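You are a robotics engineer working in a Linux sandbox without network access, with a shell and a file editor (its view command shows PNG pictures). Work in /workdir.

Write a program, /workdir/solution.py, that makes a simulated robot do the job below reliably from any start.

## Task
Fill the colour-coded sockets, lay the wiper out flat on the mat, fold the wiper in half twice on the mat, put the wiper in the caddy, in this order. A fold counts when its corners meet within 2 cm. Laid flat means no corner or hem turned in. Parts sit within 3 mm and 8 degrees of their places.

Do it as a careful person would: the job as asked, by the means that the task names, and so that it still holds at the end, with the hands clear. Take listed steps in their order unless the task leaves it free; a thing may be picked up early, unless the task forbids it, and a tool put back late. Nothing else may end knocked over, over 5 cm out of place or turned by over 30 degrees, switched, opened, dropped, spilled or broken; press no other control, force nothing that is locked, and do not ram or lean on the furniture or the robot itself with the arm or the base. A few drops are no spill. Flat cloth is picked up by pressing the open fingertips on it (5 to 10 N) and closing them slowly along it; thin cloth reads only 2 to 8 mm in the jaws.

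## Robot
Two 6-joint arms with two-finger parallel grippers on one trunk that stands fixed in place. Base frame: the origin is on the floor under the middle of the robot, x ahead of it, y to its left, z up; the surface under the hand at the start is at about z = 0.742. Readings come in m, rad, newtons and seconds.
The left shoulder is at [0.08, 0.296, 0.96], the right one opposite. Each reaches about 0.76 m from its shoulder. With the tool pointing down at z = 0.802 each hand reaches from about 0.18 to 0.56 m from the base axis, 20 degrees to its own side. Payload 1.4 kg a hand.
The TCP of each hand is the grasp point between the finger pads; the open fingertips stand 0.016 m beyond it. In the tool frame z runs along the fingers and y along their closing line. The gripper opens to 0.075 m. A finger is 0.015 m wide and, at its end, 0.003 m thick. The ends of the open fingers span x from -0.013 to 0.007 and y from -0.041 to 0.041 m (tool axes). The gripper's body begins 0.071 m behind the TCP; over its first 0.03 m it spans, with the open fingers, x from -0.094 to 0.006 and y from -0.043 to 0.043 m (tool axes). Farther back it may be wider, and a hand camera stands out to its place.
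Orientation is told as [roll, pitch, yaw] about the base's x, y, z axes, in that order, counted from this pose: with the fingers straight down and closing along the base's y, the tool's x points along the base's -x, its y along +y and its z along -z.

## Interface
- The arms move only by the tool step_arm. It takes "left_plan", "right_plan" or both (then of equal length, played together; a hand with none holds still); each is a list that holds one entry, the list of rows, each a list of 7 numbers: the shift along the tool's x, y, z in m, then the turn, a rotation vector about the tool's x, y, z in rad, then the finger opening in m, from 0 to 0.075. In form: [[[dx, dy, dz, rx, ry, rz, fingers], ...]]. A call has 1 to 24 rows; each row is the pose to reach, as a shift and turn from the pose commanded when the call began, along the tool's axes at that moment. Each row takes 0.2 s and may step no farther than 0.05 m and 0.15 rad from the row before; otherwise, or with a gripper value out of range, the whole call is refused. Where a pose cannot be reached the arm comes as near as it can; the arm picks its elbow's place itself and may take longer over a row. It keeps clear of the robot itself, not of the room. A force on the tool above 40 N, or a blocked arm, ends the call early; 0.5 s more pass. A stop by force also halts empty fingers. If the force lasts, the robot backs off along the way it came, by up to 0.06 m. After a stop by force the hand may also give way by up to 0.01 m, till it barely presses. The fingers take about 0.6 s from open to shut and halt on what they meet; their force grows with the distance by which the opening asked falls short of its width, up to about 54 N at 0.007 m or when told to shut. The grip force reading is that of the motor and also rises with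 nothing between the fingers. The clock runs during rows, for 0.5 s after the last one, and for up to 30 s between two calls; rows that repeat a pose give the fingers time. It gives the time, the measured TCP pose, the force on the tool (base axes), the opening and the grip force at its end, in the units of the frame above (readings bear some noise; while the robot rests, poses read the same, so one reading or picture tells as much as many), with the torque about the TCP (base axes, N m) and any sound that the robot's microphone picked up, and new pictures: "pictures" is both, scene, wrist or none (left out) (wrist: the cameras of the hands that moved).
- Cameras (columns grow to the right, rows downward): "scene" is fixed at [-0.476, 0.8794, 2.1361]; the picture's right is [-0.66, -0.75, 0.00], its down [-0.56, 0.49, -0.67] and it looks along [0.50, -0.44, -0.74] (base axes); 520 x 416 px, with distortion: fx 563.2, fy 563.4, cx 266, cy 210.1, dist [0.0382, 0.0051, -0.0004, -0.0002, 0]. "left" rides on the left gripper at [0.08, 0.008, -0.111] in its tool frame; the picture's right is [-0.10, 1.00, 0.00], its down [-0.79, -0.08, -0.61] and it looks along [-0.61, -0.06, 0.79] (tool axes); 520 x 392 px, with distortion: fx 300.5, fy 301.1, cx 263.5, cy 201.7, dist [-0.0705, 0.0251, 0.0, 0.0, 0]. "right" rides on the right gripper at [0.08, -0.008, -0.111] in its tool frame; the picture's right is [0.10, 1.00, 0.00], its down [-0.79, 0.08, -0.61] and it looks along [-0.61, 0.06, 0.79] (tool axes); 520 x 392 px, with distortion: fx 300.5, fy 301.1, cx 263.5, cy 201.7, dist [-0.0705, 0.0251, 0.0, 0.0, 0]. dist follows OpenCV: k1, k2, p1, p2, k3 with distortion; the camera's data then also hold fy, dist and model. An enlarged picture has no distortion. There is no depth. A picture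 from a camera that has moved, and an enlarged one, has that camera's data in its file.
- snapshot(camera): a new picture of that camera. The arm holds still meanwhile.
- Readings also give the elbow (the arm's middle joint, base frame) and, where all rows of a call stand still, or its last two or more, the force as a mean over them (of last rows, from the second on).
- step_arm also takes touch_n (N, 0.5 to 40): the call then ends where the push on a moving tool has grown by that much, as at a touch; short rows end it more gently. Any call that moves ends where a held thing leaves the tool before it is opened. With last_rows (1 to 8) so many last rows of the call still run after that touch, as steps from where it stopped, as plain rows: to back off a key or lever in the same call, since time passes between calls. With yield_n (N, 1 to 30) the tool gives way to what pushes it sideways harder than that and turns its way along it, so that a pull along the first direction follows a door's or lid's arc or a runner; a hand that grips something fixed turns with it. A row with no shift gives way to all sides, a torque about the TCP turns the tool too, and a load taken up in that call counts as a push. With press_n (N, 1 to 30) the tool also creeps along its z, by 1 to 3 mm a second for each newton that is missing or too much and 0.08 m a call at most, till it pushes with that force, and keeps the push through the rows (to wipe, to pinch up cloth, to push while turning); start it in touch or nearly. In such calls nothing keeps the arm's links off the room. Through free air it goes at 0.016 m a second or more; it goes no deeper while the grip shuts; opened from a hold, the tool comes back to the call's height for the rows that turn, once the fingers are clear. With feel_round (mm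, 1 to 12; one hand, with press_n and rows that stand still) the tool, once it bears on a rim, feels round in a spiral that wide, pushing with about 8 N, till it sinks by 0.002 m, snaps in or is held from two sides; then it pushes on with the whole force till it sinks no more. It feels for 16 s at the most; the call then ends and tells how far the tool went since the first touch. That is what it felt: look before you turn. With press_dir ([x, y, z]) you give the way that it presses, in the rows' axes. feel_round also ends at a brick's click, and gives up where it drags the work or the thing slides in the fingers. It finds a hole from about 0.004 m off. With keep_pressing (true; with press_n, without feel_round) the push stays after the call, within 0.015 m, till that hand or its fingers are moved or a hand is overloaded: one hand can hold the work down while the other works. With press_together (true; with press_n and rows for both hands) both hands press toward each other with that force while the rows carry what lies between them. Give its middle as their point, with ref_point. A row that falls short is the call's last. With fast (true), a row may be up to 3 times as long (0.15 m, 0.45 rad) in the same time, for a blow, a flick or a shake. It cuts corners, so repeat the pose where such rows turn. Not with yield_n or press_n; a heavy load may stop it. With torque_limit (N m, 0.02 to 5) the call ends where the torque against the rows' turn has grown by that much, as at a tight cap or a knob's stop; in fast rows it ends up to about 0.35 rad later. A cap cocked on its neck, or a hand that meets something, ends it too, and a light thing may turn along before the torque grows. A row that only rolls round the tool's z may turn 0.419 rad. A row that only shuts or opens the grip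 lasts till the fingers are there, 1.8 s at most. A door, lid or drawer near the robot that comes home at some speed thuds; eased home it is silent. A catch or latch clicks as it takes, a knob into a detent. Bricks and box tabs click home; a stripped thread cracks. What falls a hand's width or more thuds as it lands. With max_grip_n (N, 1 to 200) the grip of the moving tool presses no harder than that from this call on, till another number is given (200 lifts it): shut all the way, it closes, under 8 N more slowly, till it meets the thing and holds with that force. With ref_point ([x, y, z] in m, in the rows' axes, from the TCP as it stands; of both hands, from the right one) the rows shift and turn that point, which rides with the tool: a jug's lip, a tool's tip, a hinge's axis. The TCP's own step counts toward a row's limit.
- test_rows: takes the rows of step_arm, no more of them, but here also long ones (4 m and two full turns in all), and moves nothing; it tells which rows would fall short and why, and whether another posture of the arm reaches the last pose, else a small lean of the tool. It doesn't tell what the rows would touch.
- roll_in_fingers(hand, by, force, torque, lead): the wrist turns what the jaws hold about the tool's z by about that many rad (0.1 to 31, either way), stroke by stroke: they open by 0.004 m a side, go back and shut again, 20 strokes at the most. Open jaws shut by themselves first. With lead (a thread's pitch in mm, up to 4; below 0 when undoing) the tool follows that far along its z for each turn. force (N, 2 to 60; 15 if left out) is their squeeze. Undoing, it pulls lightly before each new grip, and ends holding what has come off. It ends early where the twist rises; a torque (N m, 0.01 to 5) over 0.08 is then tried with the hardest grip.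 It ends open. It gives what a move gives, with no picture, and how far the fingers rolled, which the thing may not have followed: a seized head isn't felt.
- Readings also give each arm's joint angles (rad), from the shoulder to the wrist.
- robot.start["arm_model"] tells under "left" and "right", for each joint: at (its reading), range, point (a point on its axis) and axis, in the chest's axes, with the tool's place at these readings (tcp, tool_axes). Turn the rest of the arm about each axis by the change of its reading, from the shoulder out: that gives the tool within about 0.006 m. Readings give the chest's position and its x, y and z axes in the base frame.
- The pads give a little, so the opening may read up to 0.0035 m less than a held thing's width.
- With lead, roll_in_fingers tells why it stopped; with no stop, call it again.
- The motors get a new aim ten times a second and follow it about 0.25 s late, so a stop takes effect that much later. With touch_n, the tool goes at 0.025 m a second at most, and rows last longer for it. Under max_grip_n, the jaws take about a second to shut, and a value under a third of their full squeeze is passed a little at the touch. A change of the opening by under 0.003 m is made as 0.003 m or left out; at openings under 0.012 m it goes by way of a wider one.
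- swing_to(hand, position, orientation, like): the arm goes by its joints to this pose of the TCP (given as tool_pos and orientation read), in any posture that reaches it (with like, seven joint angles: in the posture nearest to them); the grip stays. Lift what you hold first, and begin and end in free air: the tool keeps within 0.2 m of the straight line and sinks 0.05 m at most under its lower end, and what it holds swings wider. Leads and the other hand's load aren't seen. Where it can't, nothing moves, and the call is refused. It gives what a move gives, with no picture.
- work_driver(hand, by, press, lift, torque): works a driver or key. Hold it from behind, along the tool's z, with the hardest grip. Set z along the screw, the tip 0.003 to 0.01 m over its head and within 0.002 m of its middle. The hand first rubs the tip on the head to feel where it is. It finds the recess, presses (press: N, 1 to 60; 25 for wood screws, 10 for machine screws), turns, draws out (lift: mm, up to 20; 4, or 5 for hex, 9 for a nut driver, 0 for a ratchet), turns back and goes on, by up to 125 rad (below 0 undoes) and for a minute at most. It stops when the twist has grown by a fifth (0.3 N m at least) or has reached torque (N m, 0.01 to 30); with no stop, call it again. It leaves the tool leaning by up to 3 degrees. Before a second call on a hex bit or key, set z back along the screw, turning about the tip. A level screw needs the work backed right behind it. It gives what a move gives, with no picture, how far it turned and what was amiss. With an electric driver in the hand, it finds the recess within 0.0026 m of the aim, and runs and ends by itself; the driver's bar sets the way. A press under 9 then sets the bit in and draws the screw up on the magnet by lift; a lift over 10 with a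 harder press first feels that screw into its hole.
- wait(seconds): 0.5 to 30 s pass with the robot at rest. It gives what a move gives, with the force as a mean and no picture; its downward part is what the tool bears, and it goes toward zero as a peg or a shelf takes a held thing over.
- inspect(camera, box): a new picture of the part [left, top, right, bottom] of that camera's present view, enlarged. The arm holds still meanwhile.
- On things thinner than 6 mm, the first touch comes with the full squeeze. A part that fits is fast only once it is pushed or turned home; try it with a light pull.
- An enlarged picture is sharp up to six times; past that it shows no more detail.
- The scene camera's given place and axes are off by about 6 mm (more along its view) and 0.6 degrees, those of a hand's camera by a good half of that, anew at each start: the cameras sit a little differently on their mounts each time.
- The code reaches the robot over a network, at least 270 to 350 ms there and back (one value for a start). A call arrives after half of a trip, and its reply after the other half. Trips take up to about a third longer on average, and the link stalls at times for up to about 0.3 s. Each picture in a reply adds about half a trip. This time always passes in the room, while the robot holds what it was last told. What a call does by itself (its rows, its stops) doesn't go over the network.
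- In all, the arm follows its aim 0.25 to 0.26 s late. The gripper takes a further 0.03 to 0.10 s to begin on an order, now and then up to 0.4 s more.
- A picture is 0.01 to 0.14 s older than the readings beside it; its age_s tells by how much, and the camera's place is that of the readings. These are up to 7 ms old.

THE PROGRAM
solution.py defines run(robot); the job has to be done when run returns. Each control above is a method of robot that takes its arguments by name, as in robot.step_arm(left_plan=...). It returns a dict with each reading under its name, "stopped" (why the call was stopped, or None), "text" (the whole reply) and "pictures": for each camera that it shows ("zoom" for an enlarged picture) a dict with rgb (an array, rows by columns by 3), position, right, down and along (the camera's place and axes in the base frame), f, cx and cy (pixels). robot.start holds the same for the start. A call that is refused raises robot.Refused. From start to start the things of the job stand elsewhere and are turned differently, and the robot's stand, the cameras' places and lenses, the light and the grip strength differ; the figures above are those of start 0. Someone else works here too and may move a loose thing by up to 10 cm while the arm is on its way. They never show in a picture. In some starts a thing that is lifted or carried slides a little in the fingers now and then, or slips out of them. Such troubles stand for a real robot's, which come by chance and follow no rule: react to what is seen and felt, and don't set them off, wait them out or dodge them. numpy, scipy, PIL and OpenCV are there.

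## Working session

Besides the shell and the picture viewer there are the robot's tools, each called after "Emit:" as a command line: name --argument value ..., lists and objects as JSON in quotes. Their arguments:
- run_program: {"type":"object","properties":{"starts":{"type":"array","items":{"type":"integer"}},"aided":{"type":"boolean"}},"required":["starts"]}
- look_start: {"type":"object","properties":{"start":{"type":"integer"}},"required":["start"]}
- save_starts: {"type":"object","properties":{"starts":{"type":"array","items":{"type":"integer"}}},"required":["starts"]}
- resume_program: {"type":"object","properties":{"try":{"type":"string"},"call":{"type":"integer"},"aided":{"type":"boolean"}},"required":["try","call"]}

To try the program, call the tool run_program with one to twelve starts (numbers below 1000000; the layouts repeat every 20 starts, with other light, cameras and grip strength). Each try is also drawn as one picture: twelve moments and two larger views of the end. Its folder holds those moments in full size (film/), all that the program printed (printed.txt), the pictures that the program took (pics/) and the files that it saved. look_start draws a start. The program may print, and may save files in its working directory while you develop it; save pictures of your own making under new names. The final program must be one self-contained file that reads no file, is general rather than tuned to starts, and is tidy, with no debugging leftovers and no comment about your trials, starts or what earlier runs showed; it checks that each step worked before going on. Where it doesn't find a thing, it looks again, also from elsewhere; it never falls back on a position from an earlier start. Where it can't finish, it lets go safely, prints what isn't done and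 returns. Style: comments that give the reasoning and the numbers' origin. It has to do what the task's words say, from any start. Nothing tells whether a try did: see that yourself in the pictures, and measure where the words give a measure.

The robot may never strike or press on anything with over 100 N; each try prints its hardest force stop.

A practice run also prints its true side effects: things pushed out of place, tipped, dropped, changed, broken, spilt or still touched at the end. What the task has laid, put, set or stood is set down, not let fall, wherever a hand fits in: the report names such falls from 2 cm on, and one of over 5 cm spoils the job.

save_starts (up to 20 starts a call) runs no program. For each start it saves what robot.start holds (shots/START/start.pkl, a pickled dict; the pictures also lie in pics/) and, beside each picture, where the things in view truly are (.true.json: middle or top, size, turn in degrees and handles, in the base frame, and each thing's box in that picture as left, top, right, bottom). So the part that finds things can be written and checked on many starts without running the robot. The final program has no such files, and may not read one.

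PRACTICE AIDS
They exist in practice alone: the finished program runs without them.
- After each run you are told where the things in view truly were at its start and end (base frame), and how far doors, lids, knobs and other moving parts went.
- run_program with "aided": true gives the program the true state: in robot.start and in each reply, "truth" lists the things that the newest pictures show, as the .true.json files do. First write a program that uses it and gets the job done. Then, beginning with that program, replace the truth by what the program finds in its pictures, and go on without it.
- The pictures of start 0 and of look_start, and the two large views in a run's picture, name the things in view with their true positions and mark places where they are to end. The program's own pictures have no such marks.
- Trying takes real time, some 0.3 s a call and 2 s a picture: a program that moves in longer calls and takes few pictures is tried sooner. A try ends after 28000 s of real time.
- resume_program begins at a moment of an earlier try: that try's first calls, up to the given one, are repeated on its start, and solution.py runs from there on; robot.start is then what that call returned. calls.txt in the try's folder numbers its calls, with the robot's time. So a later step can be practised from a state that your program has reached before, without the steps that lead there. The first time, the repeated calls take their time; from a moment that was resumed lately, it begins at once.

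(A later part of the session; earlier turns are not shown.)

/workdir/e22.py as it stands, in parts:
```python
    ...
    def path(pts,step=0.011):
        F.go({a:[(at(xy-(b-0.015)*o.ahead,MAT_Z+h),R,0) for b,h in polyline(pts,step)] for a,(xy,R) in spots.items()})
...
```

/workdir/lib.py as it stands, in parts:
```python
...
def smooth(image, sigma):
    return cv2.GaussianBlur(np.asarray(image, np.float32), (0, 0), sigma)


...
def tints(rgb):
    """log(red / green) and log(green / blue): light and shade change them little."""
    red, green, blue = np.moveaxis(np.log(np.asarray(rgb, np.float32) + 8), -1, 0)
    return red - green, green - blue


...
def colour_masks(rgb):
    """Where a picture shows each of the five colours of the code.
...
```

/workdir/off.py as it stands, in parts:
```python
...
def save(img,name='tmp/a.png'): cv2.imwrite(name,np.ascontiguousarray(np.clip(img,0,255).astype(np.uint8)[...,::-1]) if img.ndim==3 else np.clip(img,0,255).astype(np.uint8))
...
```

Emit:
run_program --starts '[159,160,161,162,163,164,165,166,167,168,169,170]'

```text
start 159: the program ran to its end; ended at 621 s after 363 calls; force stops 0; side effects: none; picture: runs/202_start159/film.png
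truly, at the start (base frame, m): oil dropper middle [0.256, 0.283, 0.782], turned -114.0 degrees; tip brush middle [0.244, 0.187, 0.776], turned -59.0 degrees; green gauge middle [0.306, 0.443, 0.773], turned 87.0 degrees; red gauge middle [0.252, 0.375, 0.773], turned 92.0 degrees; wax stick middle [0.229, 0.452, 0.771], turned 92.0 degrees; wiper middle [0.401, -0.454, 0.741], its own corners [[0.279, -0.281, 0.742], [0.202, -0.537, 0.742], [0.527, -0.633, 0.741], [0.601, -0.365, 0.741]], 99% lying open; mat top [0.42, -0.07, 0.742], turned -90.0 degrees; caddy top [0.488, 0.275, 0.744], turned -90.0 degrees; caddy middle [0.46, 0.275, 0.752], turned -90.0 degrees
truly, at the end (base frame, m): oil dropper middle [0.327, 0.355, 0.786], turned -84.0 degrees; tip brush middle [0.328, 0.314, 0.78], turned -38.0 degrees; green gauge middle [0.327, 0.275, 0.776], turned 73.0 degrees; red gauge middle [0.328, 0.234, 0.776], turned 124.0 degrees; wax stick middle [0.328, 0.194, 0.774], turned 88.0 degrees; wiper middle [0.475, 0.288, 0.748], its own corners [[0.554, 0.223, 0.756], [0.55, 0.218, 0.745], [0.552, 0.217, 0.747], [0.552, 0.22, 0.756]], 26% lying open; mat top [0.42, -0.07, 0.742], turned -90.0 degrees; caddy top [0.488, 0.275, 0.744], turned -90.0 degrees; caddy middle [0.46, 0.275, 0.752], turned -90.0 degrees
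truly, parts that move: spares box lid flap turns from 90 (shut) to 0 (open) degrees: 0 at the start, 0 to 0 on the way, 0 at the end
done: the parts are in their sockets and the folded wiper is in the caddy

start 160: the program ran to its end; ended at 643 s after 367 calls; force stops 0; side effects: none; picture: runs/202_start160/film.png
truly, at the start (base frame, m): oil dropper middle [0.234, 0.334, 0.782], turned 131.0 degrees; tip brush middle [0.233, 0.413, 0.776], turned 118.0 degrees; green gauge middle [0.215, 0.179, 0.773], turned -56.0 degrees; red gauge middle [0.249, 0.243, 0.773], turned -59.0 degrees; wax stick middle [0.323, 0.478, 0.771], turned -139.0 degrees; wiper middle [0.451, -0.362, 0.742], its own corners [[0.273, -0.248, 0.744], [0.298, -0.513, 0.742], [0.634, -0.481, 0.741], [0.603, -0.205, 0.743]], 99% lying open; mat top [0.42, -0.07, 0.742], turned -90.0 degrees; caddy top [0.488, 0.275, 0.744], turned -90.0 degrees; caddy middle [0.46, 0.275, 0.752], turned -90.0 degrees
truly, at the end (base frame, m): oil dropper middle [0.348, 0.353, 0.786], turned 161.0 degrees; tip brush middle [0.35, 0.312, 0.78], turned 149.0 degrees; green gauge middle [0.35, 0.273, 0.776], turned -78.0 degrees; red gauge middle [0.351, 0.232, 0.776], turned -63.0 degrees; wax stick middle [0.352, 0.192, 0.774], turned -143.0 degrees; wiper middle [0.501, 0.271, 0.748], its own corners [[0.584, 0.211, 0.754], [0.581, 0.21, 0.745], [0.584, 0.21, 0.747], [0.584, 0.207, 0.753]], 26% lying open; mat top [0.42, -0.07, 0.742], turned -90.0 degrees; caddy top [0.51, 0.277, 0.744], turned -89.0 degrees; caddy middle [0.482, 0.276, 0.752], turned -89.0 degrees
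truly, parts that move: spares box lid flap turns from 90 (shut) to 0 (open) degrees: 0 at the start, 0 to 0 on the way, 0 at the end
trying again: the caddy is no longer where it was
done: the parts are in their sockets and the folded wiper is in the caddy

start 161: the program ran to its end; ended at 556 s after 328 calls; force stops 0; side effects: none; picture: runs/202_start161/film.png
truly, at the start (base frame, m): oil dropper middle [0.465, 0.4, 0.782], turned 36.0 degrees; tip brush middle [0.326, 0.24, 0.776], turned -17.0 degrees; green gauge middle [0.323, 0.188, 0.773], turned 18.0 degrees; red gauge middle [0.338, 0.142, 0.773], turned 11.0 degrees; wax stick middle [0.365, 0.359, 0.771], turned 67.0 degrees; wiper middle [0.492, -0.408, 0.742], its own corners [[0.289, -0.349, 0.742], [0.388, -0.597, 0.742], [0.702, -0.471, 0.741], [0.594, -0.214, 0.743]], 99% lying open; mat top [0.52, -0.12, 0.742], turned -90.0 degrees; caddy top [0.588, 0.225, 0.744], turned -90.0 degrees; caddy middle [0.56, 0.225, 0.752], turned -90.0 degrees
truly, at the end (base frame, m): oil dropper middle [0.427, 0.305, 0.786], turned 65.0 degrees; tip brush middle [0.428, 0.264, 0.78], turned 0.0 degrees; green gauge middle [0.427, 0.225, 0.776], turned 53.0 degrees; red gauge middle [0.428, 0.184, 0.776], turned 85.0 degrees; wax stick middle [0.428, 0.144, 0.774], turned 61.0 degrees; wiper middle [0.563, 0.221, 0.747], its own corners [[0.639, 0.157, 0.754], [0.64, 0.151, 0.745], [0.642, 0.151, 0.747], [0.639, 0.153, 0.754]], 26% lying open; mat top [0.52, -0.12, 0.742], turned -90.0 degrees; caddy top [0.588, 0.225, 0.744], turned -90.0 degrees; caddy middle [0.56, 0.225, 0.752], turned -90.0 degrees
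truly, parts that move: spares box lid flap turns from 90 (shut) to 0 (open) degrees: 0 at the start, 0 to 0 on the way, 0 at the end
done: the parts are in their sockets and the folded wiper is in the caddy

start 162: the program ran to its end; ended at 599 s after 361 calls; force stops 0; side effects: none; picture: runs/202_start162/film.png
truly, at the start (base frame, m): oil dropper middle [0.315, 0.266, 0.782], turned 121.0 degrees; tip brush middle [0.323, 0.36, 0.776], turned 10.0 degrees; green gauge middle [0.486, 0.575, 0.773], turned -155.0 degrees; red gauge middle [0.439, 0.475, 0.773], turned -120.0 degrees; wax stick middle [0.318, 0.498, 0.771], turned -19.0 degrees; wiper middle [0.516, -0.319, 0.742], its own corners [[0.347, -0.192, 0.744], [0.351, -0.458, 0.742], [0.689, -0.453, 0.741], [0.68, -0.175, 0.743]], 100% lying open; mat top [0.52, -0.02, 0.742], turned -90.0 degrees; caddy top [0.588, 0.325, 0.744], turned -90.0 degrees; caddy middle [0.56, 0.325, 0.752], turned -90.0 degrees
truly, at the end (base frame, m): oil dropper middle [0.427, 0.404, 0.786], turned 150.0 degrees; tip brush middle [0.428, 0.365, 0.78], turned 37.0 degrees; green gauge middle [0.428, 0.324, 0.776], turned -90.0 degrees; red gauge middle [0.428, 0.284, 0.776], turned -91.0 degrees; wax stick middle [0.428, 0.244, 0.774], turned -24.0 degrees; wiper middle [0.563, 0.325, 0.748], its own corners [[0.635, 0.253, 0.758], [0.631, 0.247, 0.745], [0.633, 0.246, 0.747], [0.635, 0.256, 0.755]], 25% lying open; mat top [0.52, -0.02, 0.742], turned -90.0 degrees; caddy top [0.588, 0.325, 0.744], turned -90.0 degrees; caddy middle [0.56, 0.325, 0.752], turned -90.0 degrees
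truly, parts that move: spares box lid flap turns from 90 (shut) to 0 (open) degrees: 0 at the start, 0 to 0 on the way, 0 at the end; spares box lid turns from 90 (shut) to 0 (open) degrees: 0 at the start, 0 to 0 on the way, 0 at the end; spares box left lid wing turns from 90 (shut) to 0 (open) degrees: 0 at the start, 0 to 0 on the way, 0 at the end
done: the parts are in their sockets and the folded wiper is in the caddy

start 163: the program ran to its end; ended at 583 s after 363 calls; force stops 0; side effects: none; picture: runs/202_start163/film.png
truly, at the start (base frame, m): oil dropper middle [0.399, 0.446, 0.782], turned 173.0 degrees; tip brush middle [0.348, 0.194, 0.776], turned 4.0 degrees; green gauge middle [0.309, 0.132, 0.773], turned 69.0 degrees; red gauge middle [0.306, 0.184, 0.773], turned 43.0 degrees; wax stick middle [0.375, 0.376, 0.771], turned 80.0 degrees; wiper middle [0.464, -0.507, 0.741], its own corners [[0.256, -0.465, 0.739], [0.374, -0.699, 0.745], [0.678, -0.553, 0.741], [0.549, -0.306, 0.743]], 99% lying open; mat top [0.52, -0.12, 0.742], turned -90.0 degrees; caddy top [0.588, 0.225, 0.744], turned -90.0 degrees; caddy middle [0.56, 0.225, 0.752], turned -90.0 degrees
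truly, at the end (base frame, m): oil dropper middle [0.429, 0.304, 0.786], turned -159.0 degrees; tip brush middle [0.429, 0.264, 0.78], turned 26.0 degrees; green gauge middle [0.428, 0.224, 0.776], turned 35.0 degrees; red gauge middle [0.428, 0.184, 0.776], turned 82.0 degrees; wax stick middle [0.427, 0.145, 0.774], turned 86.0 degrees; wiper middle [0.556, 0.21, 0.748], its own corners [[0.638, 0.15, 0.751], [0.632, 0.147, 0.745], [0.638, 0.145, 0.746], [0.636, 0.141, 0.755]], 26% lying open; caddy top [0.588, 0.225, 0.744], turned -90.0 degrees; caddy middle [0.56, 0.225, 0.752], turned -90.0 degrees
truly, parts that move: spares box lid flap turns from 90 (shut) to 0 (open) degrees: 0 at the start, 0 to 0 on the way, 0 at the end
done: the parts are in their sockets and the folded wiper is in the caddy

start 164: the program ran to its end; ended at 608 s after 348 calls; force stops 0; side effects: none; picture: runs/202_start164/film.png
truly, at the start (base frame, m): oil dropper middle [0.351, 0.219, 0.782], turned -93.0 degrees; tip brush middle [0.422, 0.38, 0.776], turned -21.0 degrees; green gauge middle [0.35, 0.3, 0.773], turned 33.0 degrees; red gauge middle [0.314, 0.163, 0.773], turned -167.0 degrees; wax stick middle [0.316, 0.418, 0.771], turned 86.0 degrees; wiper middle [0.536, -0.504, 0.741], its own corners [[0.338, -0.429, 0.742], [0.418, -0.684, 0.742], [0.74, -0.583, 0.741], [0.652, -0.319, 0.743]], 99% lying open; mat top [0.52, -0.12, 0.742], turned -90.0 degrees; caddy top [0.588, 0.225, 0.744], turned -90.0 degrees; caddy middle [0.56, 0.225, 0.752], turned -90.0 degrees
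truly, at the end (base frame, m): oil dropper middle [0.429, 0.305, 0.786], turned -63.0 degrees; tip brush middle [0.428, 0.264, 0.78], turned -2.0 degrees; green gauge middle [0.428, 0.224, 0.776], turned 19.0 degrees; red gauge middle [0.428, 0.184, 0.776], turned -162.0 degrees; wax stick middle [0.428, 0.144, 0.774], turned 81.0 degrees; wiper middle [0.567, 0.229, 0.748], its own corners [[0.642, 0.165, 0.758], [0.644, 0.161, 0.745], [0.647, 0.16, 0.747], [0.643, 0.161, 0.756]], 26% lying open; mat top [0.52, -0.12, 0.742], turned -90.0 degrees; caddy top [0.588, 0.225, 0.744], turned -90.0 degrees; caddy middle [0.56, 0.225, 0.752], turned -90.0 degrees
done: the parts are in their sockets and the folded wiper is in the caddy

start 165: the program ran to its end; ended at 557 s after 347 calls; force stops 0; side effects: none; picture: runs/202_start165/film.png
truly, at the start (base frame, m): oil dropper middle [0.352, 0.379, 0.782], turned -99.0 degrees; tip brush middle [0.363, 0.277, 0.776], turned -134.0 degrees; green gauge middle [0.36, 0.222, 0.773], turned -116.0 degrees; red gauge middle [0.427, 0.397, 0.773], turned 33.0 degrees; wax stick middle [0.338, 0.131, 0.771], turned -56.0 degrees; wiper middle [0.518, -0.472, 0.742], its own corners [[0.388, -0.305, 0.745], [0.323, -0.563, 0.742], [0.651, -0.646, 0.741], [0.714, -0.375, 0.741]], 99% lying open; mat top [0.52, -0.12, 0.742], turned -90.0 degrees; caddy top [0.588, 0.225, 0.744], turned -90.0 degrees; caddy middle [0.56, 0.225, 0.752], turned -90.0 degrees
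truly, at the end (base frame, m): oil dropper middle [0.428, 0.304, 0.786], turned -70.0 degrees; tip brush middle [0.428, 0.264, 0.78], turned -115.0 degrees; green gauge middle [0.428, 0.224, 0.776], turned -73.0 degrees; red gauge middle [0.428, 0.184, 0.776], turned 71.0 degrees; wax stick middle [0.428, 0.144, 0.774], turned -60.0 degrees; wiper middle [0.562, 0.23, 0.748], its own corners [[0.635, 0.164, 0.757], [0.64, 0.161, 0.745], [0.642, 0.162, 0.747], [0.638, 0.161, 0.757]], 26% lying open; mat top [0.52, -0.12, 0.742], turned -90.0 degrees; caddy top [0.588, 0.225, 0.744], turned -90.0 degrees; caddy middle [0.56, 0.225, 0.752], turned -90.0 degrees
done: the parts are in their sockets and the folded wiper is in the caddy

start 166: the program ran to its end; ended at 590 s after 344 calls; force stops 0; side effects: none; picture: runs/202_start166/film.png
truly, at the start (base frame, m): oil dropper middle [0.244, 0.164, 0.782], turned 41.0 degrees; tip brush middle [0.238, 0.301, 0.776], turned 38.0 degrees; green gauge middle [0.215, 0.439, 0.773], turned 8.0 degrees; red gauge middle [0.207, 0.246, 0.773], turned 94.0 degrees; wax stick middle [0.314, 0.366, 0.771], turned -113.0 degrees; wiper middle [0.442, -0.488, 0.741], its own corners [[0.296, -0.335, 0.742], [0.258, -0.599, 0.742], [0.593, -0.647, 0.741], [0.627, -0.371, 0.741]], 99% lying open; mat top [0.42, -0.12, 0.742], turned -90.0 degrees; caddy top [0.488, 0.225, 0.744], turned -90.0 degrees; caddy middle [0.46, 0.225, 0.752], turned -90.0 degrees
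truly, at the end (base frame, m): oil dropper middle [0.327, 0.305, 0.786], turned 69.0 degrees; tip brush middle [0.328, 0.264, 0.78], turned 57.0 degrees; green gauge middle [0.327, 0.225, 0.776], turned -15.0 degrees; red gauge middle [0.328, 0.184, 0.776], turned 88.0 degrees; wax stick middle [0.327, 0.145, 0.774], turned -118.0 degrees; wiper middle [0.475, 0.233, 0.748], its own corners [[0.555, 0.168, 0.756], [0.546, 0.162, 0.745], [0.549, 0.162, 0.747], [0.553, 0.163, 0.753]], 27% lying open; mat top [0.42, -0.12, 0.742], turned -90.0 degrees; caddy top [0.488, 0.225, 0.744], turned -90.0 degrees; caddy middle [0.46, 0.225, 0.752], turned -90.0 degrees
truly, parts that move: spares box lid flap turns from 90 (shut) to 0 (open) degrees: 0 at the start, 0 to 0 on the way, 0 at the end
done: the parts are in their sockets and the folded wiper is in the caddy

start 167: the program ran to its end; ended at 1233 s after 704 calls; force stops 0; side effects: none; picture: runs/202_start167/film.png
truly, at the start (base frame, m): oil dropper middle [0.282, 0.323, 0.782], turned -111.0 degrees; tip brush middle [0.286, 0.163, 0.776], turned -98.0 degrees; green gauge middle [0.31, 0.366, 0.773], turned 90.0 degrees; red gauge middle [0.308, 0.251, 0.773], turned -119.0 degrees; wax stick middle [0.287, 0.109, 0.771], turned -105.0 degrees; wiper middle [0.437, -0.412, 0.742], its own corners [[0.281, -0.269, 0.744], [0.26, -0.535, 0.742], [0.597, -0.562, 0.741], [0.614, -0.284, 0.743]], 99% lying open; mat top [0.47, -0.12, 0.742], turned -90.0 degrees; caddy top [0.538, 0.225, 0.744], turned -90.0 degrees; caddy middle [0.51, 0.225, 0.752], turned -90.0 degrees
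truly, at the end (base frame, m): oil dropper middle [0.378, 0.305, 0.786], turned -82.0 degrees; tip brush middle [0.377, 0.265, 0.78], turned -78.0 degrees; green gauge middle [0.378, 0.224, 0.776], turned 76.0 degrees; red gauge middle [0.378, 0.185, 0.776], turned -85.0 degrees; wax stick middle [0.378, 0.144, 0.774], turned -54.0 degrees; wiper middle [0.489, -0.11, 0.746], its own corners [[0.569, -0.176, 0.75], [0.57, -0.169, 0.743], [0.573, -0.169, 0.744], [0.572, -0.18, 0.749]], 27% lying open; mat top [0.47, -0.12, 0.742], turned -90.0 degrees; caddy top [0.538, 0.225, 0.744], turned -90.0 degrees; caddy middle [0.51, 0.225, 0.752], turned -90.0 degrees
truly, parts that move: spares box lid flap turns from 90 (shut) to 0 (open) degrees: 0 at the start, 0 to 0 on the way, 0 at the end
trying again: the oil dropper is nowhere to be seen
trying again: the oil dropper is nowhere to be seen
trying again: the oil dropper is nowhere to be seen
trying again: the oil dropper is nowhere to be seen
trying again: the oil dropper is nowhere to be seen
trying again: the oil dropper is nowhere to be seen
trying again: the oil dropper is nowhere to be seen
trying again: the oil dropper is nowhere to be seen
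trying again: the oil dropper is nowhere to be seen
trying again: the oil dropper is nowhere to be seen
trying again: not in their sockets: oil dropper
trying again: not in their sockets: oil dropper
trying again: a move was cut short: a row fell short
trying again: not in their sockets: oil dropper
trying again: not in their sockets: oil dropper
trying again: not in their sockets: oil dropper
not done: getting the wiper, folded twice, into the caddy (not in their sockets: oil dropper)

start 168: the program ran to its end; ended at 559 s after 319 calls; force stops 0; side effects: none; picture: runs/202_start168/film.png
truly, at the start (base frame, m): oil dropper middle [0.349, 0.432, 0.782], turned 120.0 degrees; tip brush middle [0.327, 0.147, 0.776], turned -83.0 degrees; green gauge middle [0.431, 0.418, 0.773], turned 163.0 degrees; red gauge middle [0.324, 0.371, 0.773], turned 39.0 degrees; wax stick middle [0.345, 0.293, 0.771], turned -27.0 degrees; wiper middle [0.506, -0.387, 0.742], its own corners [[0.34, -0.255, 0.744], [0.339, -0.522, 0.742], [0.676, -0.524, 0.741], [0.674, -0.246, 0.743]], 99% lying open; mat top [0.52, -0.12, 0.742], turned -90.0 degrees; caddy top [0.588, 0.225, 0.744], turned -90.0 degrees; caddy middle [0.56, 0.225, 0.752], turned -90.0 degrees
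truly, at the end (base frame, m): oil dropper middle [0.428, 0.304, 0.786], turned 150.0 degrees; tip brush middle [0.428, 0.264, 0.78], turned -63.0 degrees; green gauge middle [0.427, 0.224, 0.776], turned 148.0 degrees; red gauge middle [0.428, 0.184, 0.776], turned 78.0 degrees; wax stick middle [0.427, 0.144, 0.774], turned -32.0 degrees; wiper middle [0.553, 0.229, 0.748], its own corners [[0.628, 0.162, 0.757], [0.622, 0.157, 0.745], [0.626, 0.155, 0.747], [0.628, 0.158, 0.758]], 26% lying open; mat top [0.52, -0.12, 0.742], turned -90.0 degrees; caddy top [0.588, 0.225, 0.744], turned -90.0 degrees; caddy middle [0.56, 0.225, 0.752], turned -90.0 degrees
truly, parts that move: spares box lid flap turns from 90 (shut) to 0 (open) degrees: 0 at the start, 0 to 0 on the way, 0 at the end
done: the parts are in their sockets and the folded wiper is in the caddy

start 169: the program ran to its end; ended at 588 s after 351 calls; force stops 0; side effects: none; picture: runs/202_start169/film.png
truly, at the start (base frame, m): oil dropper middle [0.262, 0.407, 0.782], turned 38.0 degrees; tip brush middle [0.276, 0.184, 0.776], turned 167.0 degrees; green gauge middle [0.277, 0.276, 0.773], turned 56.0 degrees; red gauge middle [0.284, 0.132, 0.773], turned 52.0 degrees; wax stick middle [0.342, 0.405, 0.771], turned -91.0 degrees; wiper middle [0.468, -0.446, 0.742], its own corners [[0.275, -0.359, 0.742], [0.339, -0.618, 0.742], [0.667, -0.537, 0.741], [0.595, -0.268, 0.743]], 99% lying open; mat top [0.47, -0.12, 0.742], turned -90.0 degrees; caddy top [0.538, 0.225, 0.744], turned -90.0 degrees; caddy middle [0.51, 0.225, 0.752], turned -90.0 degrees
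truly, at the end (base frame, m): oil dropper middle [0.377, 0.305, 0.786], turned 67.0 degrees; tip brush middle [0.378, 0.264, 0.78], turned -165.0 degrees; green gauge middle [0.377, 0.224, 0.776], turned 33.0 degrees; red gauge middle [0.378, 0.184, 0.776], turned 137.0 degrees; wax stick middle [0.378, 0.144, 0.774], turned -94.0 degrees; wiper middle [0.5, 0.213, 0.748], its own corners [[0.574, 0.143, 0.758], [0.568, 0.139, 0.745], [0.57, 0.138, 0.747], [0.572, 0.138, 0.759]], 26% lying open; mat top [0.47, -0.12, 0.742], turned -90.0 degrees; caddy top [0.538, 0.225, 0.744], turned -90.0 degrees; caddy middle [0.51, 0.225, 0.752], turned -90.0 degrees
truly, parts that move: spares box lid flap turns from 90 (shut) to 0 (open) degrees: 0 at the start, 0 to 0 on the way, 0 at the end
done: the parts are in their sockets and the folded wiper is in the caddy

start 170: the program ran to its end; ended at 584 s after 347 calls; force stops 0; side effects: none; picture: runs/202_start170/film.png
truly, at the start (base frame, m): oil dropper middle [0.346, 0.283, 0.782], turned 48.0 degrees; tip brush middle [0.376, 0.43, 0.776], turned 112.0 degrees; green gauge middle [0.365, 0.346, 0.773], turned -150.0 degrees; red gauge middle [0.318, 0.193, 0.773], turned -92.0 degrees; wax stick middle [0.323, 0.389, 0.771], turned -105.0 degrees; wiper middle [0.448, -0.496, 0.741], its own corners [[0.249, -0.444, 0.72], [0.351, -0.688, 0.742], [0.66, -0.551, 0.741], [0.542, -0.299, 0.743]], 99% lying open; mat top [0.52, -0.12, 0.742], turned -90.0 degrees; caddy top [0.588, 0.225, 0.744], turned -90.0 degrees; caddy middle [0.56, 0.225, 0.752], turned -90.0 degrees
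truly, at the end (base frame, m): oil dropper middle [0.428, 0.304, 0.786], turned 76.0 degrees; tip brush middle [0.428, 0.264, 0.78], turned 132.0 degrees; green gauge middle [0.428, 0.224, 0.776], turned -164.0 degrees; red gauge middle [0.428, 0.184, 0.776], turned -63.0 degrees; wax stick middle [0.428, 0.144, 0.774], turned -111.0 degrees; wiper middle [0.557, 0.24, 0.748], its own corners [[0.635, 0.181, 0.756], [0.639, 0.177, 0.745], [0.64, 0.175, 0.747], [0.636, 0.174, 0.755]], 26% lying open; mat top [0.52, -0.12, 0.742], turned -90.0 degrees; caddy top [0.588, 0.225, 0.744], turned -90.0 degrees; caddy middle [0.56, 0.225, 0.752], turned -90.0 degrees
truly, parts that move: spares box lid flap turns from 90 (shut) to 0 (open) degrees: 0 at the start, 0 to 0 on the way, 0 at the end
done: the parts are in their sockets and the folded wiper is in the caddy
```

```bash
cd /workdir && cp solution.py tmp/final_v5.py && cat > corners5.py <<'EOF'
import numpy as np
C={159:[[0.554, 0.223, 0.756], [0.55, 0.218, 0.745], [0.552, 0.217, 0.747], [0.552, 0.22, 0.756]],
160:[[0.584, 0.211, 0.754], [0.581, 0.21, 0.745], [0.584, 0.21, 0.747], [0.584, 0.207, 0.753]],
161:[[0.639, 0.157, 0.754], [0.64, 0.151, 0.745], [0.642, 0.151, 0.747], [0.639, 0.153, 0.754]],
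162:[[0.635, 0.253, 0.758], [0.631, 0.247, 0.745], [0.633, 0.246, 0.747], [0.635, 0.256, 0.755]],
163:[[0.638, 0.15, 0.751], [0.632, 0.147, 0.745], [0.638, 0.145, 0.746], [0.636, 0.141, 0.755]],
164:[[0.642, 0.165, 0.758], [0.644, 0.161, 0.745], [0.647, 0.16, 0.747], [0.643, 0.161, 0.756]],
165:[[0.635, 0.164, 0.757], [0.64, 0.161, 0.745], [0.642, 0.162, 0.747], [0.638, 0.161, 0.757]],
166:[[0.555, 0.168, 0.756], [0.546, 0.162, 0.745], [0.549, 0.162, 0.747], [0.553, 0.163, 0.753]],
168:[[0.628, 0.162, 0.757], [0.622, 0.157, 0.745], [0.626, 0.155, 0.747], [0.628, 0.158, 0.758]],
169:[[0.574, 0.143, 0.758], [0.568, 0.139, 0.745], [0.57, 0.138, 0.747], [0.572, 0.138, 0.759]],
170:[[0.635, 0.181, 0.756], [0.639, 0.177, 0.745], [0.64, 0.175, 0.747], [0.636, 0.174, 0.755]]}
for k,c in C.items():
    c=np.array(c)*1000; d=np.linalg.norm(c[:,None]-c,axis=-1)
    print(k,'3D max %.1f'%d.max(),end='; ')
EOF
python corners5.py; echo; ls runs/202_start167/pics | grep png | tr '\n' ' ' | cut -c1-2400; sed -n 1,127p src/50_parts.py; sed -n '/^def colour_masks/,/^def [a-z]/p;/^def tints/,/^def [a-z]/p' src/15_vision.py
```

```text
159 3D max 12.7; 160 3D max 9.5; 161 3D max 10.9; 162 3D max 14.9; 163 3D max 12.3; 164 3D max 13.7; 165 3D max 13.3; 166 3D max 15.4; 168 3D max 14.4; 169 3D max 14.9; 170 3D max 12.4; 
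000_left.png 000_right.png 000_scene.png 004_scene.png 006_right.png 009_right.png 011_right.png 012_zoom.png 015_right.png 016_zoom.png 018_right.png 019_zoom.png 022_right.png 023_zoom.png 027_left.png 030_left.png 032_left.png 033_zoom.png 036_left.png 037_zoom.png 039_left.png 041_zoom.png 043_left.png 044_zoom.png 048_left.png 050_left.png 053_left.png 055_left.png 058_left.png 061_left.png 063_left.png 067_zoom.png 075_zoom.png 078_zoom.png 086_left.png 089_zoom.png 097_zoom.png 100_zoom.png 107_left.png 111_zoom.png 118_zoom.png 121_zoom.png 130_left.png 134_zoom.png 141_zoom.png 144_zoom.png 154_left.png 158_zoom.png 164_zoom.png 168_zoom.png 175_left.png 179_right.png 181_right.png 183_right.png 186_right.png 194_right.png 196_right.png 198_right.png 202_left.png 203_right.png 208_left.png 209_right.png 219_right.png 221_right.png 223_right.png 226_right.png 235_right.png 237_right.png 239_right.png 241_right.png 249_right.png 251_right.png 253_right.png 255_left.png 256_right.png 263_left.png 264_right.png 272_right.png 274_right.png 281_right.png 284_right.png 291_right.png 300_right.png 302_right.png 309_right.png 318_right.png 320_left.png 322_left.png 324_left.png 326_left.png 329_left.png 331_left.png 333_left.png 335_left.png 337_left.png 339_left.png 341_left.png 346_left.png 348_left.png 350_left.png 352_left.png 354_left.png 356_left.png 358_left.png 361_left.png 363_left.png 365_left.png 367_left.png 371_left.png 373_left.png 375_left.png 377_left.png 380_left.png 382_left.png 384_left.png 386_left.png 388_left.png 390_left.png 392_left.png 397_left.png 399_left.png 401_left.png 403_left.png 405_left.png 407_left.png 409_left.png 411_left.png 413_left.png 415_left.png 418_left.png 422_left.png 424_left.png 426_left.png 428_left.png 430_left.png 432_left.png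 434_left.png 436_left.png 439_left.png 441_left.png 443_left.png 447_left.png 449_left.png 451_left.png 453_left.png 455_left.png 457_left.png 460_left.png 462_left.png 464_left.png 466_left.png 468_left.png 472_left.png 474_left.png 476_left.png 478_left.png 480_left.png 483_left.png 485_left.png 487_left.png 489_left.png 491_left.png 493_left.png 497_left.png 499_left.png 501_left.png 503_left.png 505_left.png 508_left.png 510_left.png 512_left.png 514_left.png 516_left.png 518_left.png 522_left.png 524_left.png 526_left.png 528_left.png 530_left.png 533_left.png 535_left.png 537_lef


# ---------------------------------------------------------------------------------------------
# The parts and the caddy, and how they are found
# ---------------------------------------------------------------------------------------------

class Part:
    """A round part.  Its pose is its foot's middle and the direction from there to its top."""

    def __init__(self, name, colour, rings, paint, crisp):
        self.name, self.colour = name, colour
        self.rings = np.array(rings) / 1000     # (height, radius) from the foot up
        self.paint = paint                      # between rings: 1 the code's colour, 0 another, 2 either
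        self.crisp = crisp                      # the rings that show as sharp edges
        self.radius, self.height = self.rings[0, 1], self.rings[-1, 0]
        painted = [self.rings[i:i + 2, 0] for i, kind in enumerate(paint) if kind == 1]
        self.middle = (np.min(painted) + np.max(painted)) / 2
        self.foot = self.axis = None
        self.seated = False
        self.mishaps = 0

    def circles(self, camera, foot, axis, angles):
        """Points on all rings, at angles counted from the side that faces the camera."""
        side = unit(np.cross(axis, camera.p - foot))
        spokes = np.cos(angles)[..., None] * np.cross(side, axis) + np.sin(angles)[..., None] * side
        return foot + self.rings[:, :1, None] * axis + self.rings[:, 1:, None] * spokes

    def wire(self, camera, foot, axis):
        """Its outline and the near halves of its rings, as fit_edges takes them."""
        away = np.linalg.norm(np.cross(axis, camera.p - foot))
        rim = np.arccos(np.minimum(self.rings[:, 1:] / away, 0.9))       # where the view grazes each ring
        arcs = [self.circles(camera, foot, axis, rim * np.linspace(-0.9, 0.9, 17) + d)[self.crisp] for d in (0, 0.01)]
        sides = self.circles(camera, foot, axis, rim * [-1, 1])
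        edges = [[points.reshape(-1, 3) for points in arcs]]
        for i, length in enumerate(np.diff(self.rings[:, 0])):
            shares = np.linspace(0, 1, int(length / 0.002) + 2)[1:-1, None, None]
            edges.append([(sides[i] + (shares + d) * (sides[i + 1] - sides[i])).reshape(-1, 3) for d in (0, 0.01)])
        return tuple(np.concatenate(points) for points in zip(*edges))

    def surface(self):
        """Points about 1 cm apart on the part where it now is."""
        heights = np.linspace(0, self.height, 9)
        radii = np.interp(heights, *self.rings.T)
        side = unit(np.cross(self.axis, [0.3, 0.5, 0.8]))
        spokes = turn(np.linspace(0, 2 * np.pi, 10, endpoint=False)[:, None] * self.axis) @ side
        spokes = np.r_[spokes, np.zeros((1, 3))]
        return (self.foot + heights[:, None, None] * self.axis + radii[:, None, None] * spokes).reshape(-1, 3)

    def sunk(self):
        """What shows of it when it stands in its socket."""
        other = copy.copy(self)
        other.rings = np.maximum(self.rings, [STRIP_Z - TRAY_Z, 0])
        return other

    def overlap(self, camera, foot, axis):
        """How well (0 to 1) a pose explains where a picture shows this part's colour.

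        Also gives the share of the part that is in view, and the shift (pixels) that would help.
        """
        if not hasattr(camera, "colours"):
            camera.colours = colour_masks(camera.rgb)
        rings = camera.pixel(self.circles(camera, foot, axis, np.linspace(0, 2 * np.pi, 12, endpoint=False)))
        margin = 0.3 * np.ptp(rings[0], axis=0).max()
        low = np.clip(rings.min((0, 1)) - margin, 0, camera.clear.shape[::-1]).astype(int)
        high = np.clip(rings.max((0, 1)) + margin, 0, camera.clear.shape[::-1]).astype(int)
        if not camera.inside(rings).any():
            return 0.0, 0.0, np.zeros(2)
        drawn = np.zeros((high - low)[::-1], np.uint8)
        for i in range(len(self.paint))[::1 if (camera.p - foot) @ axis > self.middle else -1]:    # far ones first
            hull = cv2.convexHull(np.round((rings[i:i + 2].reshape(-1, 2) - low) * 16).astype(np.int32))
            cv2.fillConvexPoly(drawn, hull, self.paint[i], shift=4)
        window = np.s_[low[1]:high[1], low[0]:high[0]]
        counts = camera.clear[window] & (drawn != 2)
        expected, seen = counts & (drawn == 1), counts & camera.colours[self.colour][window]
        pieces = ndimage.label(seen)[0]
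        touching = np.unique(pieces[seen & (drawn > 0)])
        if len(touching):       # a patch that stands apart is another thing, such as the socket's label
            seen = np.isin(pieces, touching)
        in_view = sample(camera.clear, rings).mean() ** 2
        if not expected.any() or not seen.any():
            return 0.0, in_view, np.zeros(2)
        # The best shift lays the most of the colour where it belongs.
        half = np.array(drawn.shape) // 3
        pattern = np.float32([0, 1, 0.4])[drawn]
        fits = cv2.matchTemplate(np.pad(seen, np.c_[half, half]).astype(np.float32), pattern, cv2.TM_CCORR)
        shift = (np.argwhere(fits > 0.98 * fits.max()).mean(0) - half)[::-1]
        return (expected & seen).sum() / (expected | seen).sum(), in_view, shift

    def pose_at(self, xy, floor, direction=None):
        """Standing at xy, or lying with its coloured middle there and its top toward a direction."""
        if direction is None:
            return at(xy, floor), UP
        axis = at(heading(direction), 0)
        return at(xy, floor + self.radius) - self.middle * axis, axis

    def centred(self, camera, foot, axis, limit):
        """Slides a pose level, by `limit` at most, onto the colour in a picture: (match, in view, foot)."""
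        middle = start = foot + self.middle * axis
        for rounds in range(3):
            match, in_view, shift = self.overlap(camera, middle - self.middle * axis, axis)
            if match < 0.05 or rounds == 2:
                return match, in_view, middle - self.middle * axis
            step = at(camera.on_plane(camera.pixel(middle) + shift, start[2]) - start[:2], 0)
            middle = start + step * min(1, limit / (np.linalg.norm(step) + 1e-9))

    def refined(self, camera, foot, axis, limit=0.006):
        """A nearly known pose on a level floor, fitted to one picture: (score, foot, axis)."""
        foot = self.centred(camera, foot, axis, limit)[2]
        middle = self.middle * axis

        def pose(x):
            turned = turn([0, 0, x[2]])
            return foot + [x[0], x[1], 0] + middle - turned @ middle, turned @ axis

        x, share = fit_edges(camera, lambda x: self.wire(camera, *pose(x)), [0, 0, 0], [0.003, 0.003, 0.2],
                             [0.004, 0.002, 0.001])
        return (self.overlap(camera, *pose(x))[0] + share) / 2, *pose(x)

    def stands_out(self, camera, foot, axis):
        """How much its bare sections differ from its paint and from the floor: little, if the pose is end for end."""
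        rings = self.circles(camera, foot, axis, np.linspace(-0.6, 0.6, 5))
        points, painted = np.linspace(rings[:-1], rings[1:], 7, axis=1)[:, 1:-1], np.equal(self.paint, 1)
        beside = (self.radius + 0.008) * unit(np.cross(axis, camera.p - foot))
        own, *floors = (camera.sample(shades(camera), points[~painted] + k * beside) for k in (0, -1, 1))
        paint = np.median(camera.sample(shades(camera), points[painted]), (0, 1, 2))
        return np.min([dist(own, other) for other in (paint, *floors)], 0).mean()

def tints(rgb):
    """log(red / green) and log(green / blue): light and shade change them little."""
    red, green, blue = np.moveaxis(np.log(np.asarray(rgb, np.float32) + 8), -1, 0)
    return red - green, green - blue


def colour_cast(rgb):
def colour_masks(rgb):
    """Where a picture shows each of the five colours of the code.

    Their tints are about: red (1, 0.3), green (-0.5, 0.6), blue (-0.3, -0.4), yellow (0.3, 1),
    brown (0.27, 0.48).  Brown lies so near the table's that it is judged against it.
    """
    a, b = tints(smooth(rgb, 0.7))
    warmer = 0.5 * (a - TABLE_TINTS[0]) + 0.87 * (b - TABLE_TINTS[1])
    yellow = (b > 0.48) & (a > 0.05) & (b - a > 0.3)
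    return {"red": (a > 0.5) & (a > b), "green": (a < -0.08) & (b > 0.25), "blue": b < -0.17, "yellow": yellow,
            "brown": (warmer > 0.1) & (b <= 0.6) & (a > 0.35 * b) & (a < 1.1 * b)}


def shades(camera):
```

```bash
cd /workdir && python - <<'EOF'
import glob,os
from PIL import Image,ImageDraw
fs=[f for f in sorted(glob.glob('runs/202_start167/pics/*.png'))]
fs=[f for f in fs if 325<=int(os.path.basename(f)[:3])<=400 and 'left' in f][:15]
W=5; H=(len(fs)+W-1)//W
S=Image.new('RGB',(390*W,294*H))
for i,f in enumerate(fs):
    im=Image.open(f).convert('RGB').resize((390,294)); ImageDraw.Draw(im).text((3,3),os.path.basename(f),fill='magenta'); S.paste(im,(390*(i%W),294*(i//W)))
S.save('tmp/s167.png')
EOF
```

```text
(no output)
```

View /workdir/tmp/s167.png

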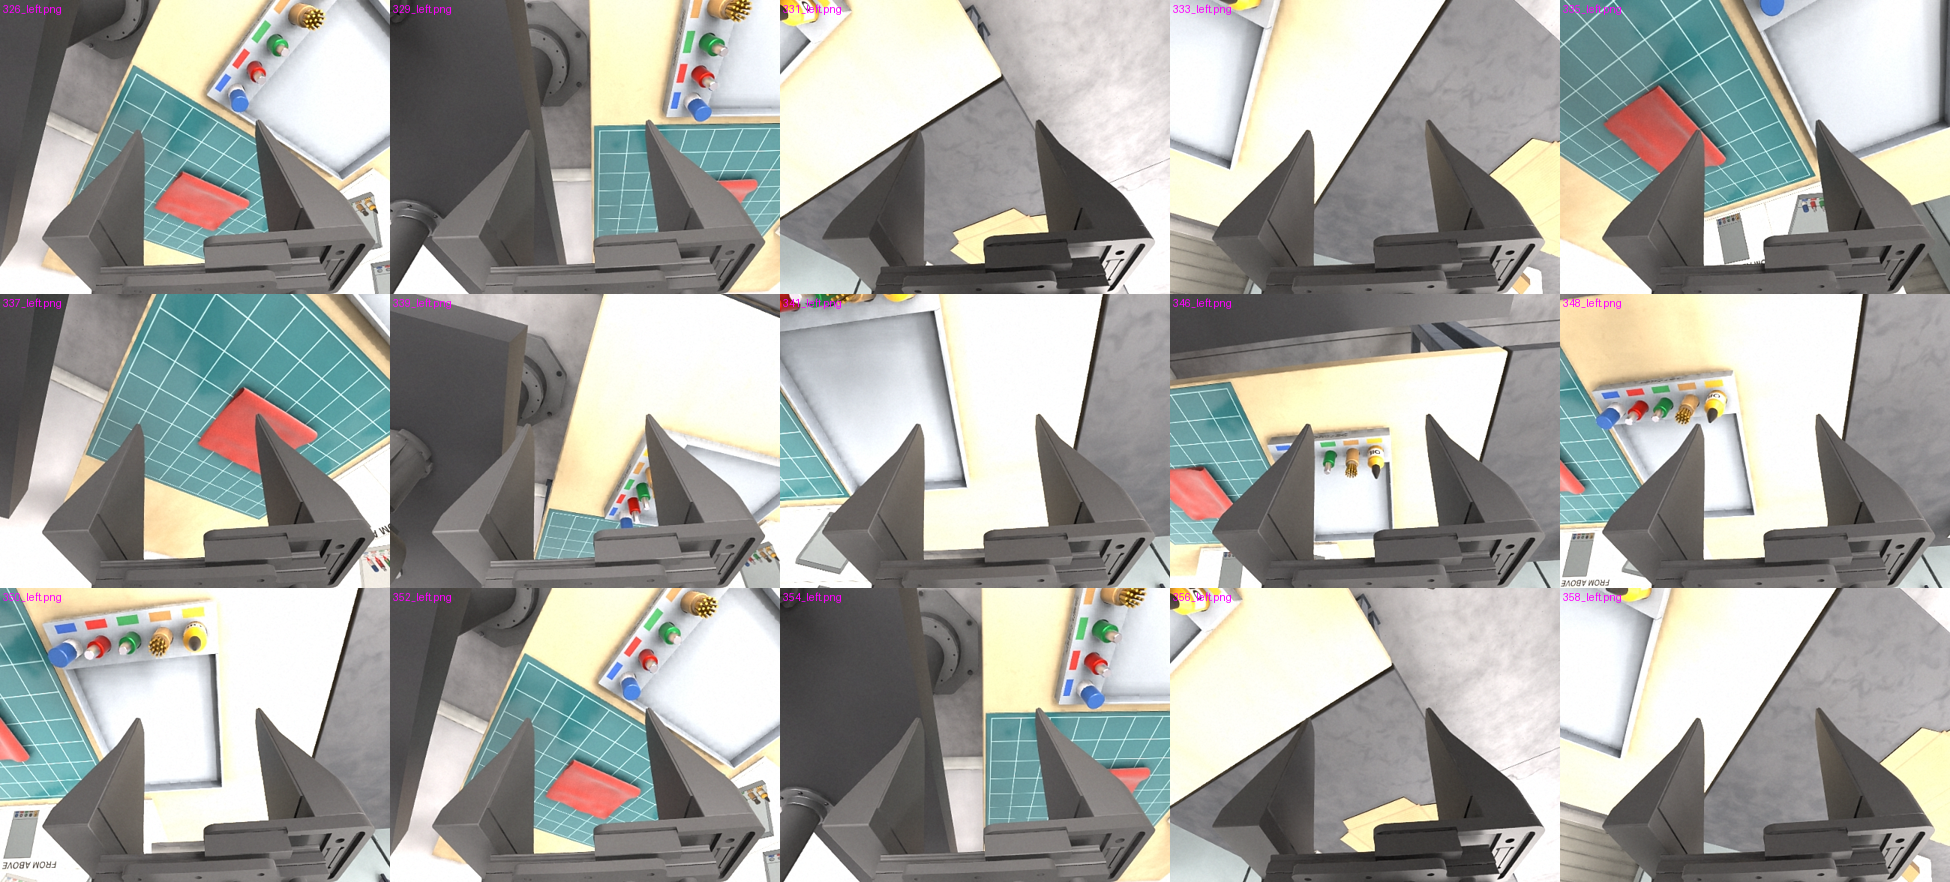

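```bash
cd /workdir && cat src/[1-8]*.py > lib.py && sed -n '/^def colour_cast/,/^def colour_masks/p' src/15_vision.py; grep -n "colour_cast\|\.cast\|gain" src/*.py; python - <<'EOF'
from lib import *
from PIL import Image
import glob
ims=[]
for n,box in ((320,(190,150,330,255)),(322,(90,80,230,185)),(324,(160,10,300,115))):
    rgb=np.asarray(Image.open(f'runs/202_start167/pics/{n}_left.png').convert('RGB'))
    a,b=tints(smooth(rgb,0.7)); x0,y0,x1,y1=box
    m=colour_masks(rgb)['yellow']
    y=(b>0.48)&(b-a>0.3)&(a>-0.08)
    print(n,m[y0:y1,x0:x1].sum(),y[y0:y1,x0:x1].sum(),np.percentile(a[y0:y1,x0:x1][y[y0:y1,x0:x1]],[5,25,50,75]),np.percentile(rgb[y0:y1,x0:x1][y[y0:y1,x0:x1]],[25,50,75],axis=0).tolist())
    ims.append(np.vstack([rgb[y0:y1,x0:x1],np.repeat(m[y0:y1,x0:x1,None],3,2)*255,np.repeat(y[y0:y1,x0:x1,None],3,2)*255]).astype(np.uint8))
Image.fromarray(np.hstack(ims)).resize((1260,945),0).save('tmp/y.png')
EOF
grep -n "def true_camera" -A14 src/20_arm.py
```

```text
def colour_cast(rgb):
    """By how much the table's tints in a picture are off; None if too little of it shows well lit."""
    off = np.stack(tints(smooth(rgb, 1)[::4, ::4]), -1) - TABLE_TINTS
    table = (np.abs(off) < [0.15, 0.13]).all(-1) & (rgb[::4, ::4, 0] > 90) & (rgb[::4, ::4, 0] < 245)
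    return np.median(off[table], 0) if table.mean() > 0.04 else None


def without_cast(rgb, cast):
    return np.clip((rgb + 8.0) * np.exp([-cast[0], 0, cast[1]]) - 7.5, 0, 255).astype(np.uint8)


def colour_masks(rgb):
src/10_geometry.py:3:The arms read their own poses several degrees wrong, so both are first calibrated against the mat's grid.  From then
src/10_geometry.py:126:        gain = 1 + r2 * (k1 + r2 * (k2 + r2 * k3))
src/10_geometry.py:127:        xd = x * gain + 2 * p1 * x * y + p2 * (r2 + 2 * x * x)
src/10_geometry.py:128:        yd = y * gain + p1 * (r2 + 2 * y * y) + 2 * p2 * x * y
src/15_vision.py:16:def colour_cast(rgb):
src/15_vision.py:31:    brown (0.27, 0.48).  Brown lies so near the table's that it is judged against it.
src/20_arm.py:39:    # A finger is a wedge: going up, it gains 0.7 mm in breadth and 0.32 mm in thickness per mm.
src/20_arm.py:66:        self.casts = []             # the colour cast of each picture that has shown the table
src/20_arm.py:135:        cast = colour_cast(camera.rgb)
src/20_arm.py:137:            self.casts.append(cast)
src/20_arm.py:138:        camera.rgb = without_cast(camera.rgb, np.median(self.casts or [[0, 0]], 0))
src/55_kitting.py:91:                self.find_again(part)
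src/55_kitting.py:96:    def find_again(self, part):
src/55_kitting.py:307:        self.find_again(part)
src/55_kitting.py:362:                print(f"trying again: {mishap}")
src/65_folding.py:43:        self.bad_pleats = 0                         # pinches that had to be let go again
src/65_folding.py:125:        Unless each hand's hold is then `sound`, the fingers smooth the cloth out again.
src/65_folding.py:277:        """Pinches up the near (-1) or far (1) left corner, and lays it down again farther to the left."""
src/65_folding.py:291:        # Opening under pressure, the outer finger draws the pleat out again; the hand moves on to take up slack.
src/65_folding.py:307:        # A hem that has rucked once tends to do so again, so the next pinch is farther from it, or lighter.
src/65_folding.py:349:        opening = 0.04      # of the fingers; as much cloth goes into the pleat, and comes out of it again
src/65_folding.py:375:        # Pinching draws the far end a centimetre or two out of place, so it is measured again from half way.
src/65_folding.py:433:            # The stroke can take the whole packet along by a centimetre, so its edge is measured again too.
src/65_folding.py:478:        spatula and the other comes down on it, so that no layer is shifted against another.
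src/65_folding.py:602:            self.kitting.run()      # makes sure of the parts again, and finds where the caddy now stands
src/65_folding.py:643:                print(f"trying again: {mishap}")
320 272 428 [-1.33800507e-04  1.30202770e-02  1.76359415e-01  2.84999609e-01] [[190.75, 139.75, 54.0], [247.0, 208.0, 74.0], [255.0, 248.0, 100.25]]
322 586 770 [0.00046566 0.06390548 0.17561555 0.29524958] [[182.0, 136.25, 46.0], [247.0, 203.5, 70.0], [255.0, 235.0, 96.75]]
324 726 1058 [1.50847435e-04 3.69199514e-02 1.10480309e-01 2.87374496e-01] [[171.0, 125.0, 42.25], [251.0, 223.5, 81.0], [255.0, 243.75, 94.0]]
133:    def true_camera(self, picture):
134-        camera = Camera(picture)
135-        cast = colour_cast(camera.rgb)
136-        if cast is not None:
137-            self.casts.append(cast)
138-        camera.rgb = without_cast(camera.rgb, np.median(self.casts or [[0, 0]], 0))
139-        R = camera.R @ self.mount_R.T
140-        p = camera.p - R @ self.mount_p
141-        true = self.camera_at(*self.correct(p, R, self.q, self.way), camera)
142-        true.reading = self.q, self.way, p, R
143-        true.clear = self.unhidden(camera, self.width)
144-        if true.p[0] < DECK[0] + 0.02:      # from here the deck may be in the way
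145-            size = camera.rgb.shape[1::-1]
146-            pixels = plane_grid(np.divide(size, 2), np.divide(size, 2), 4).transpose(1, 0, 2)
147-            past_deck = (true.on_plane(pixels, DECK[1])[..., 0] > DECK[0] + 0.003).astype(np.uint8)
```

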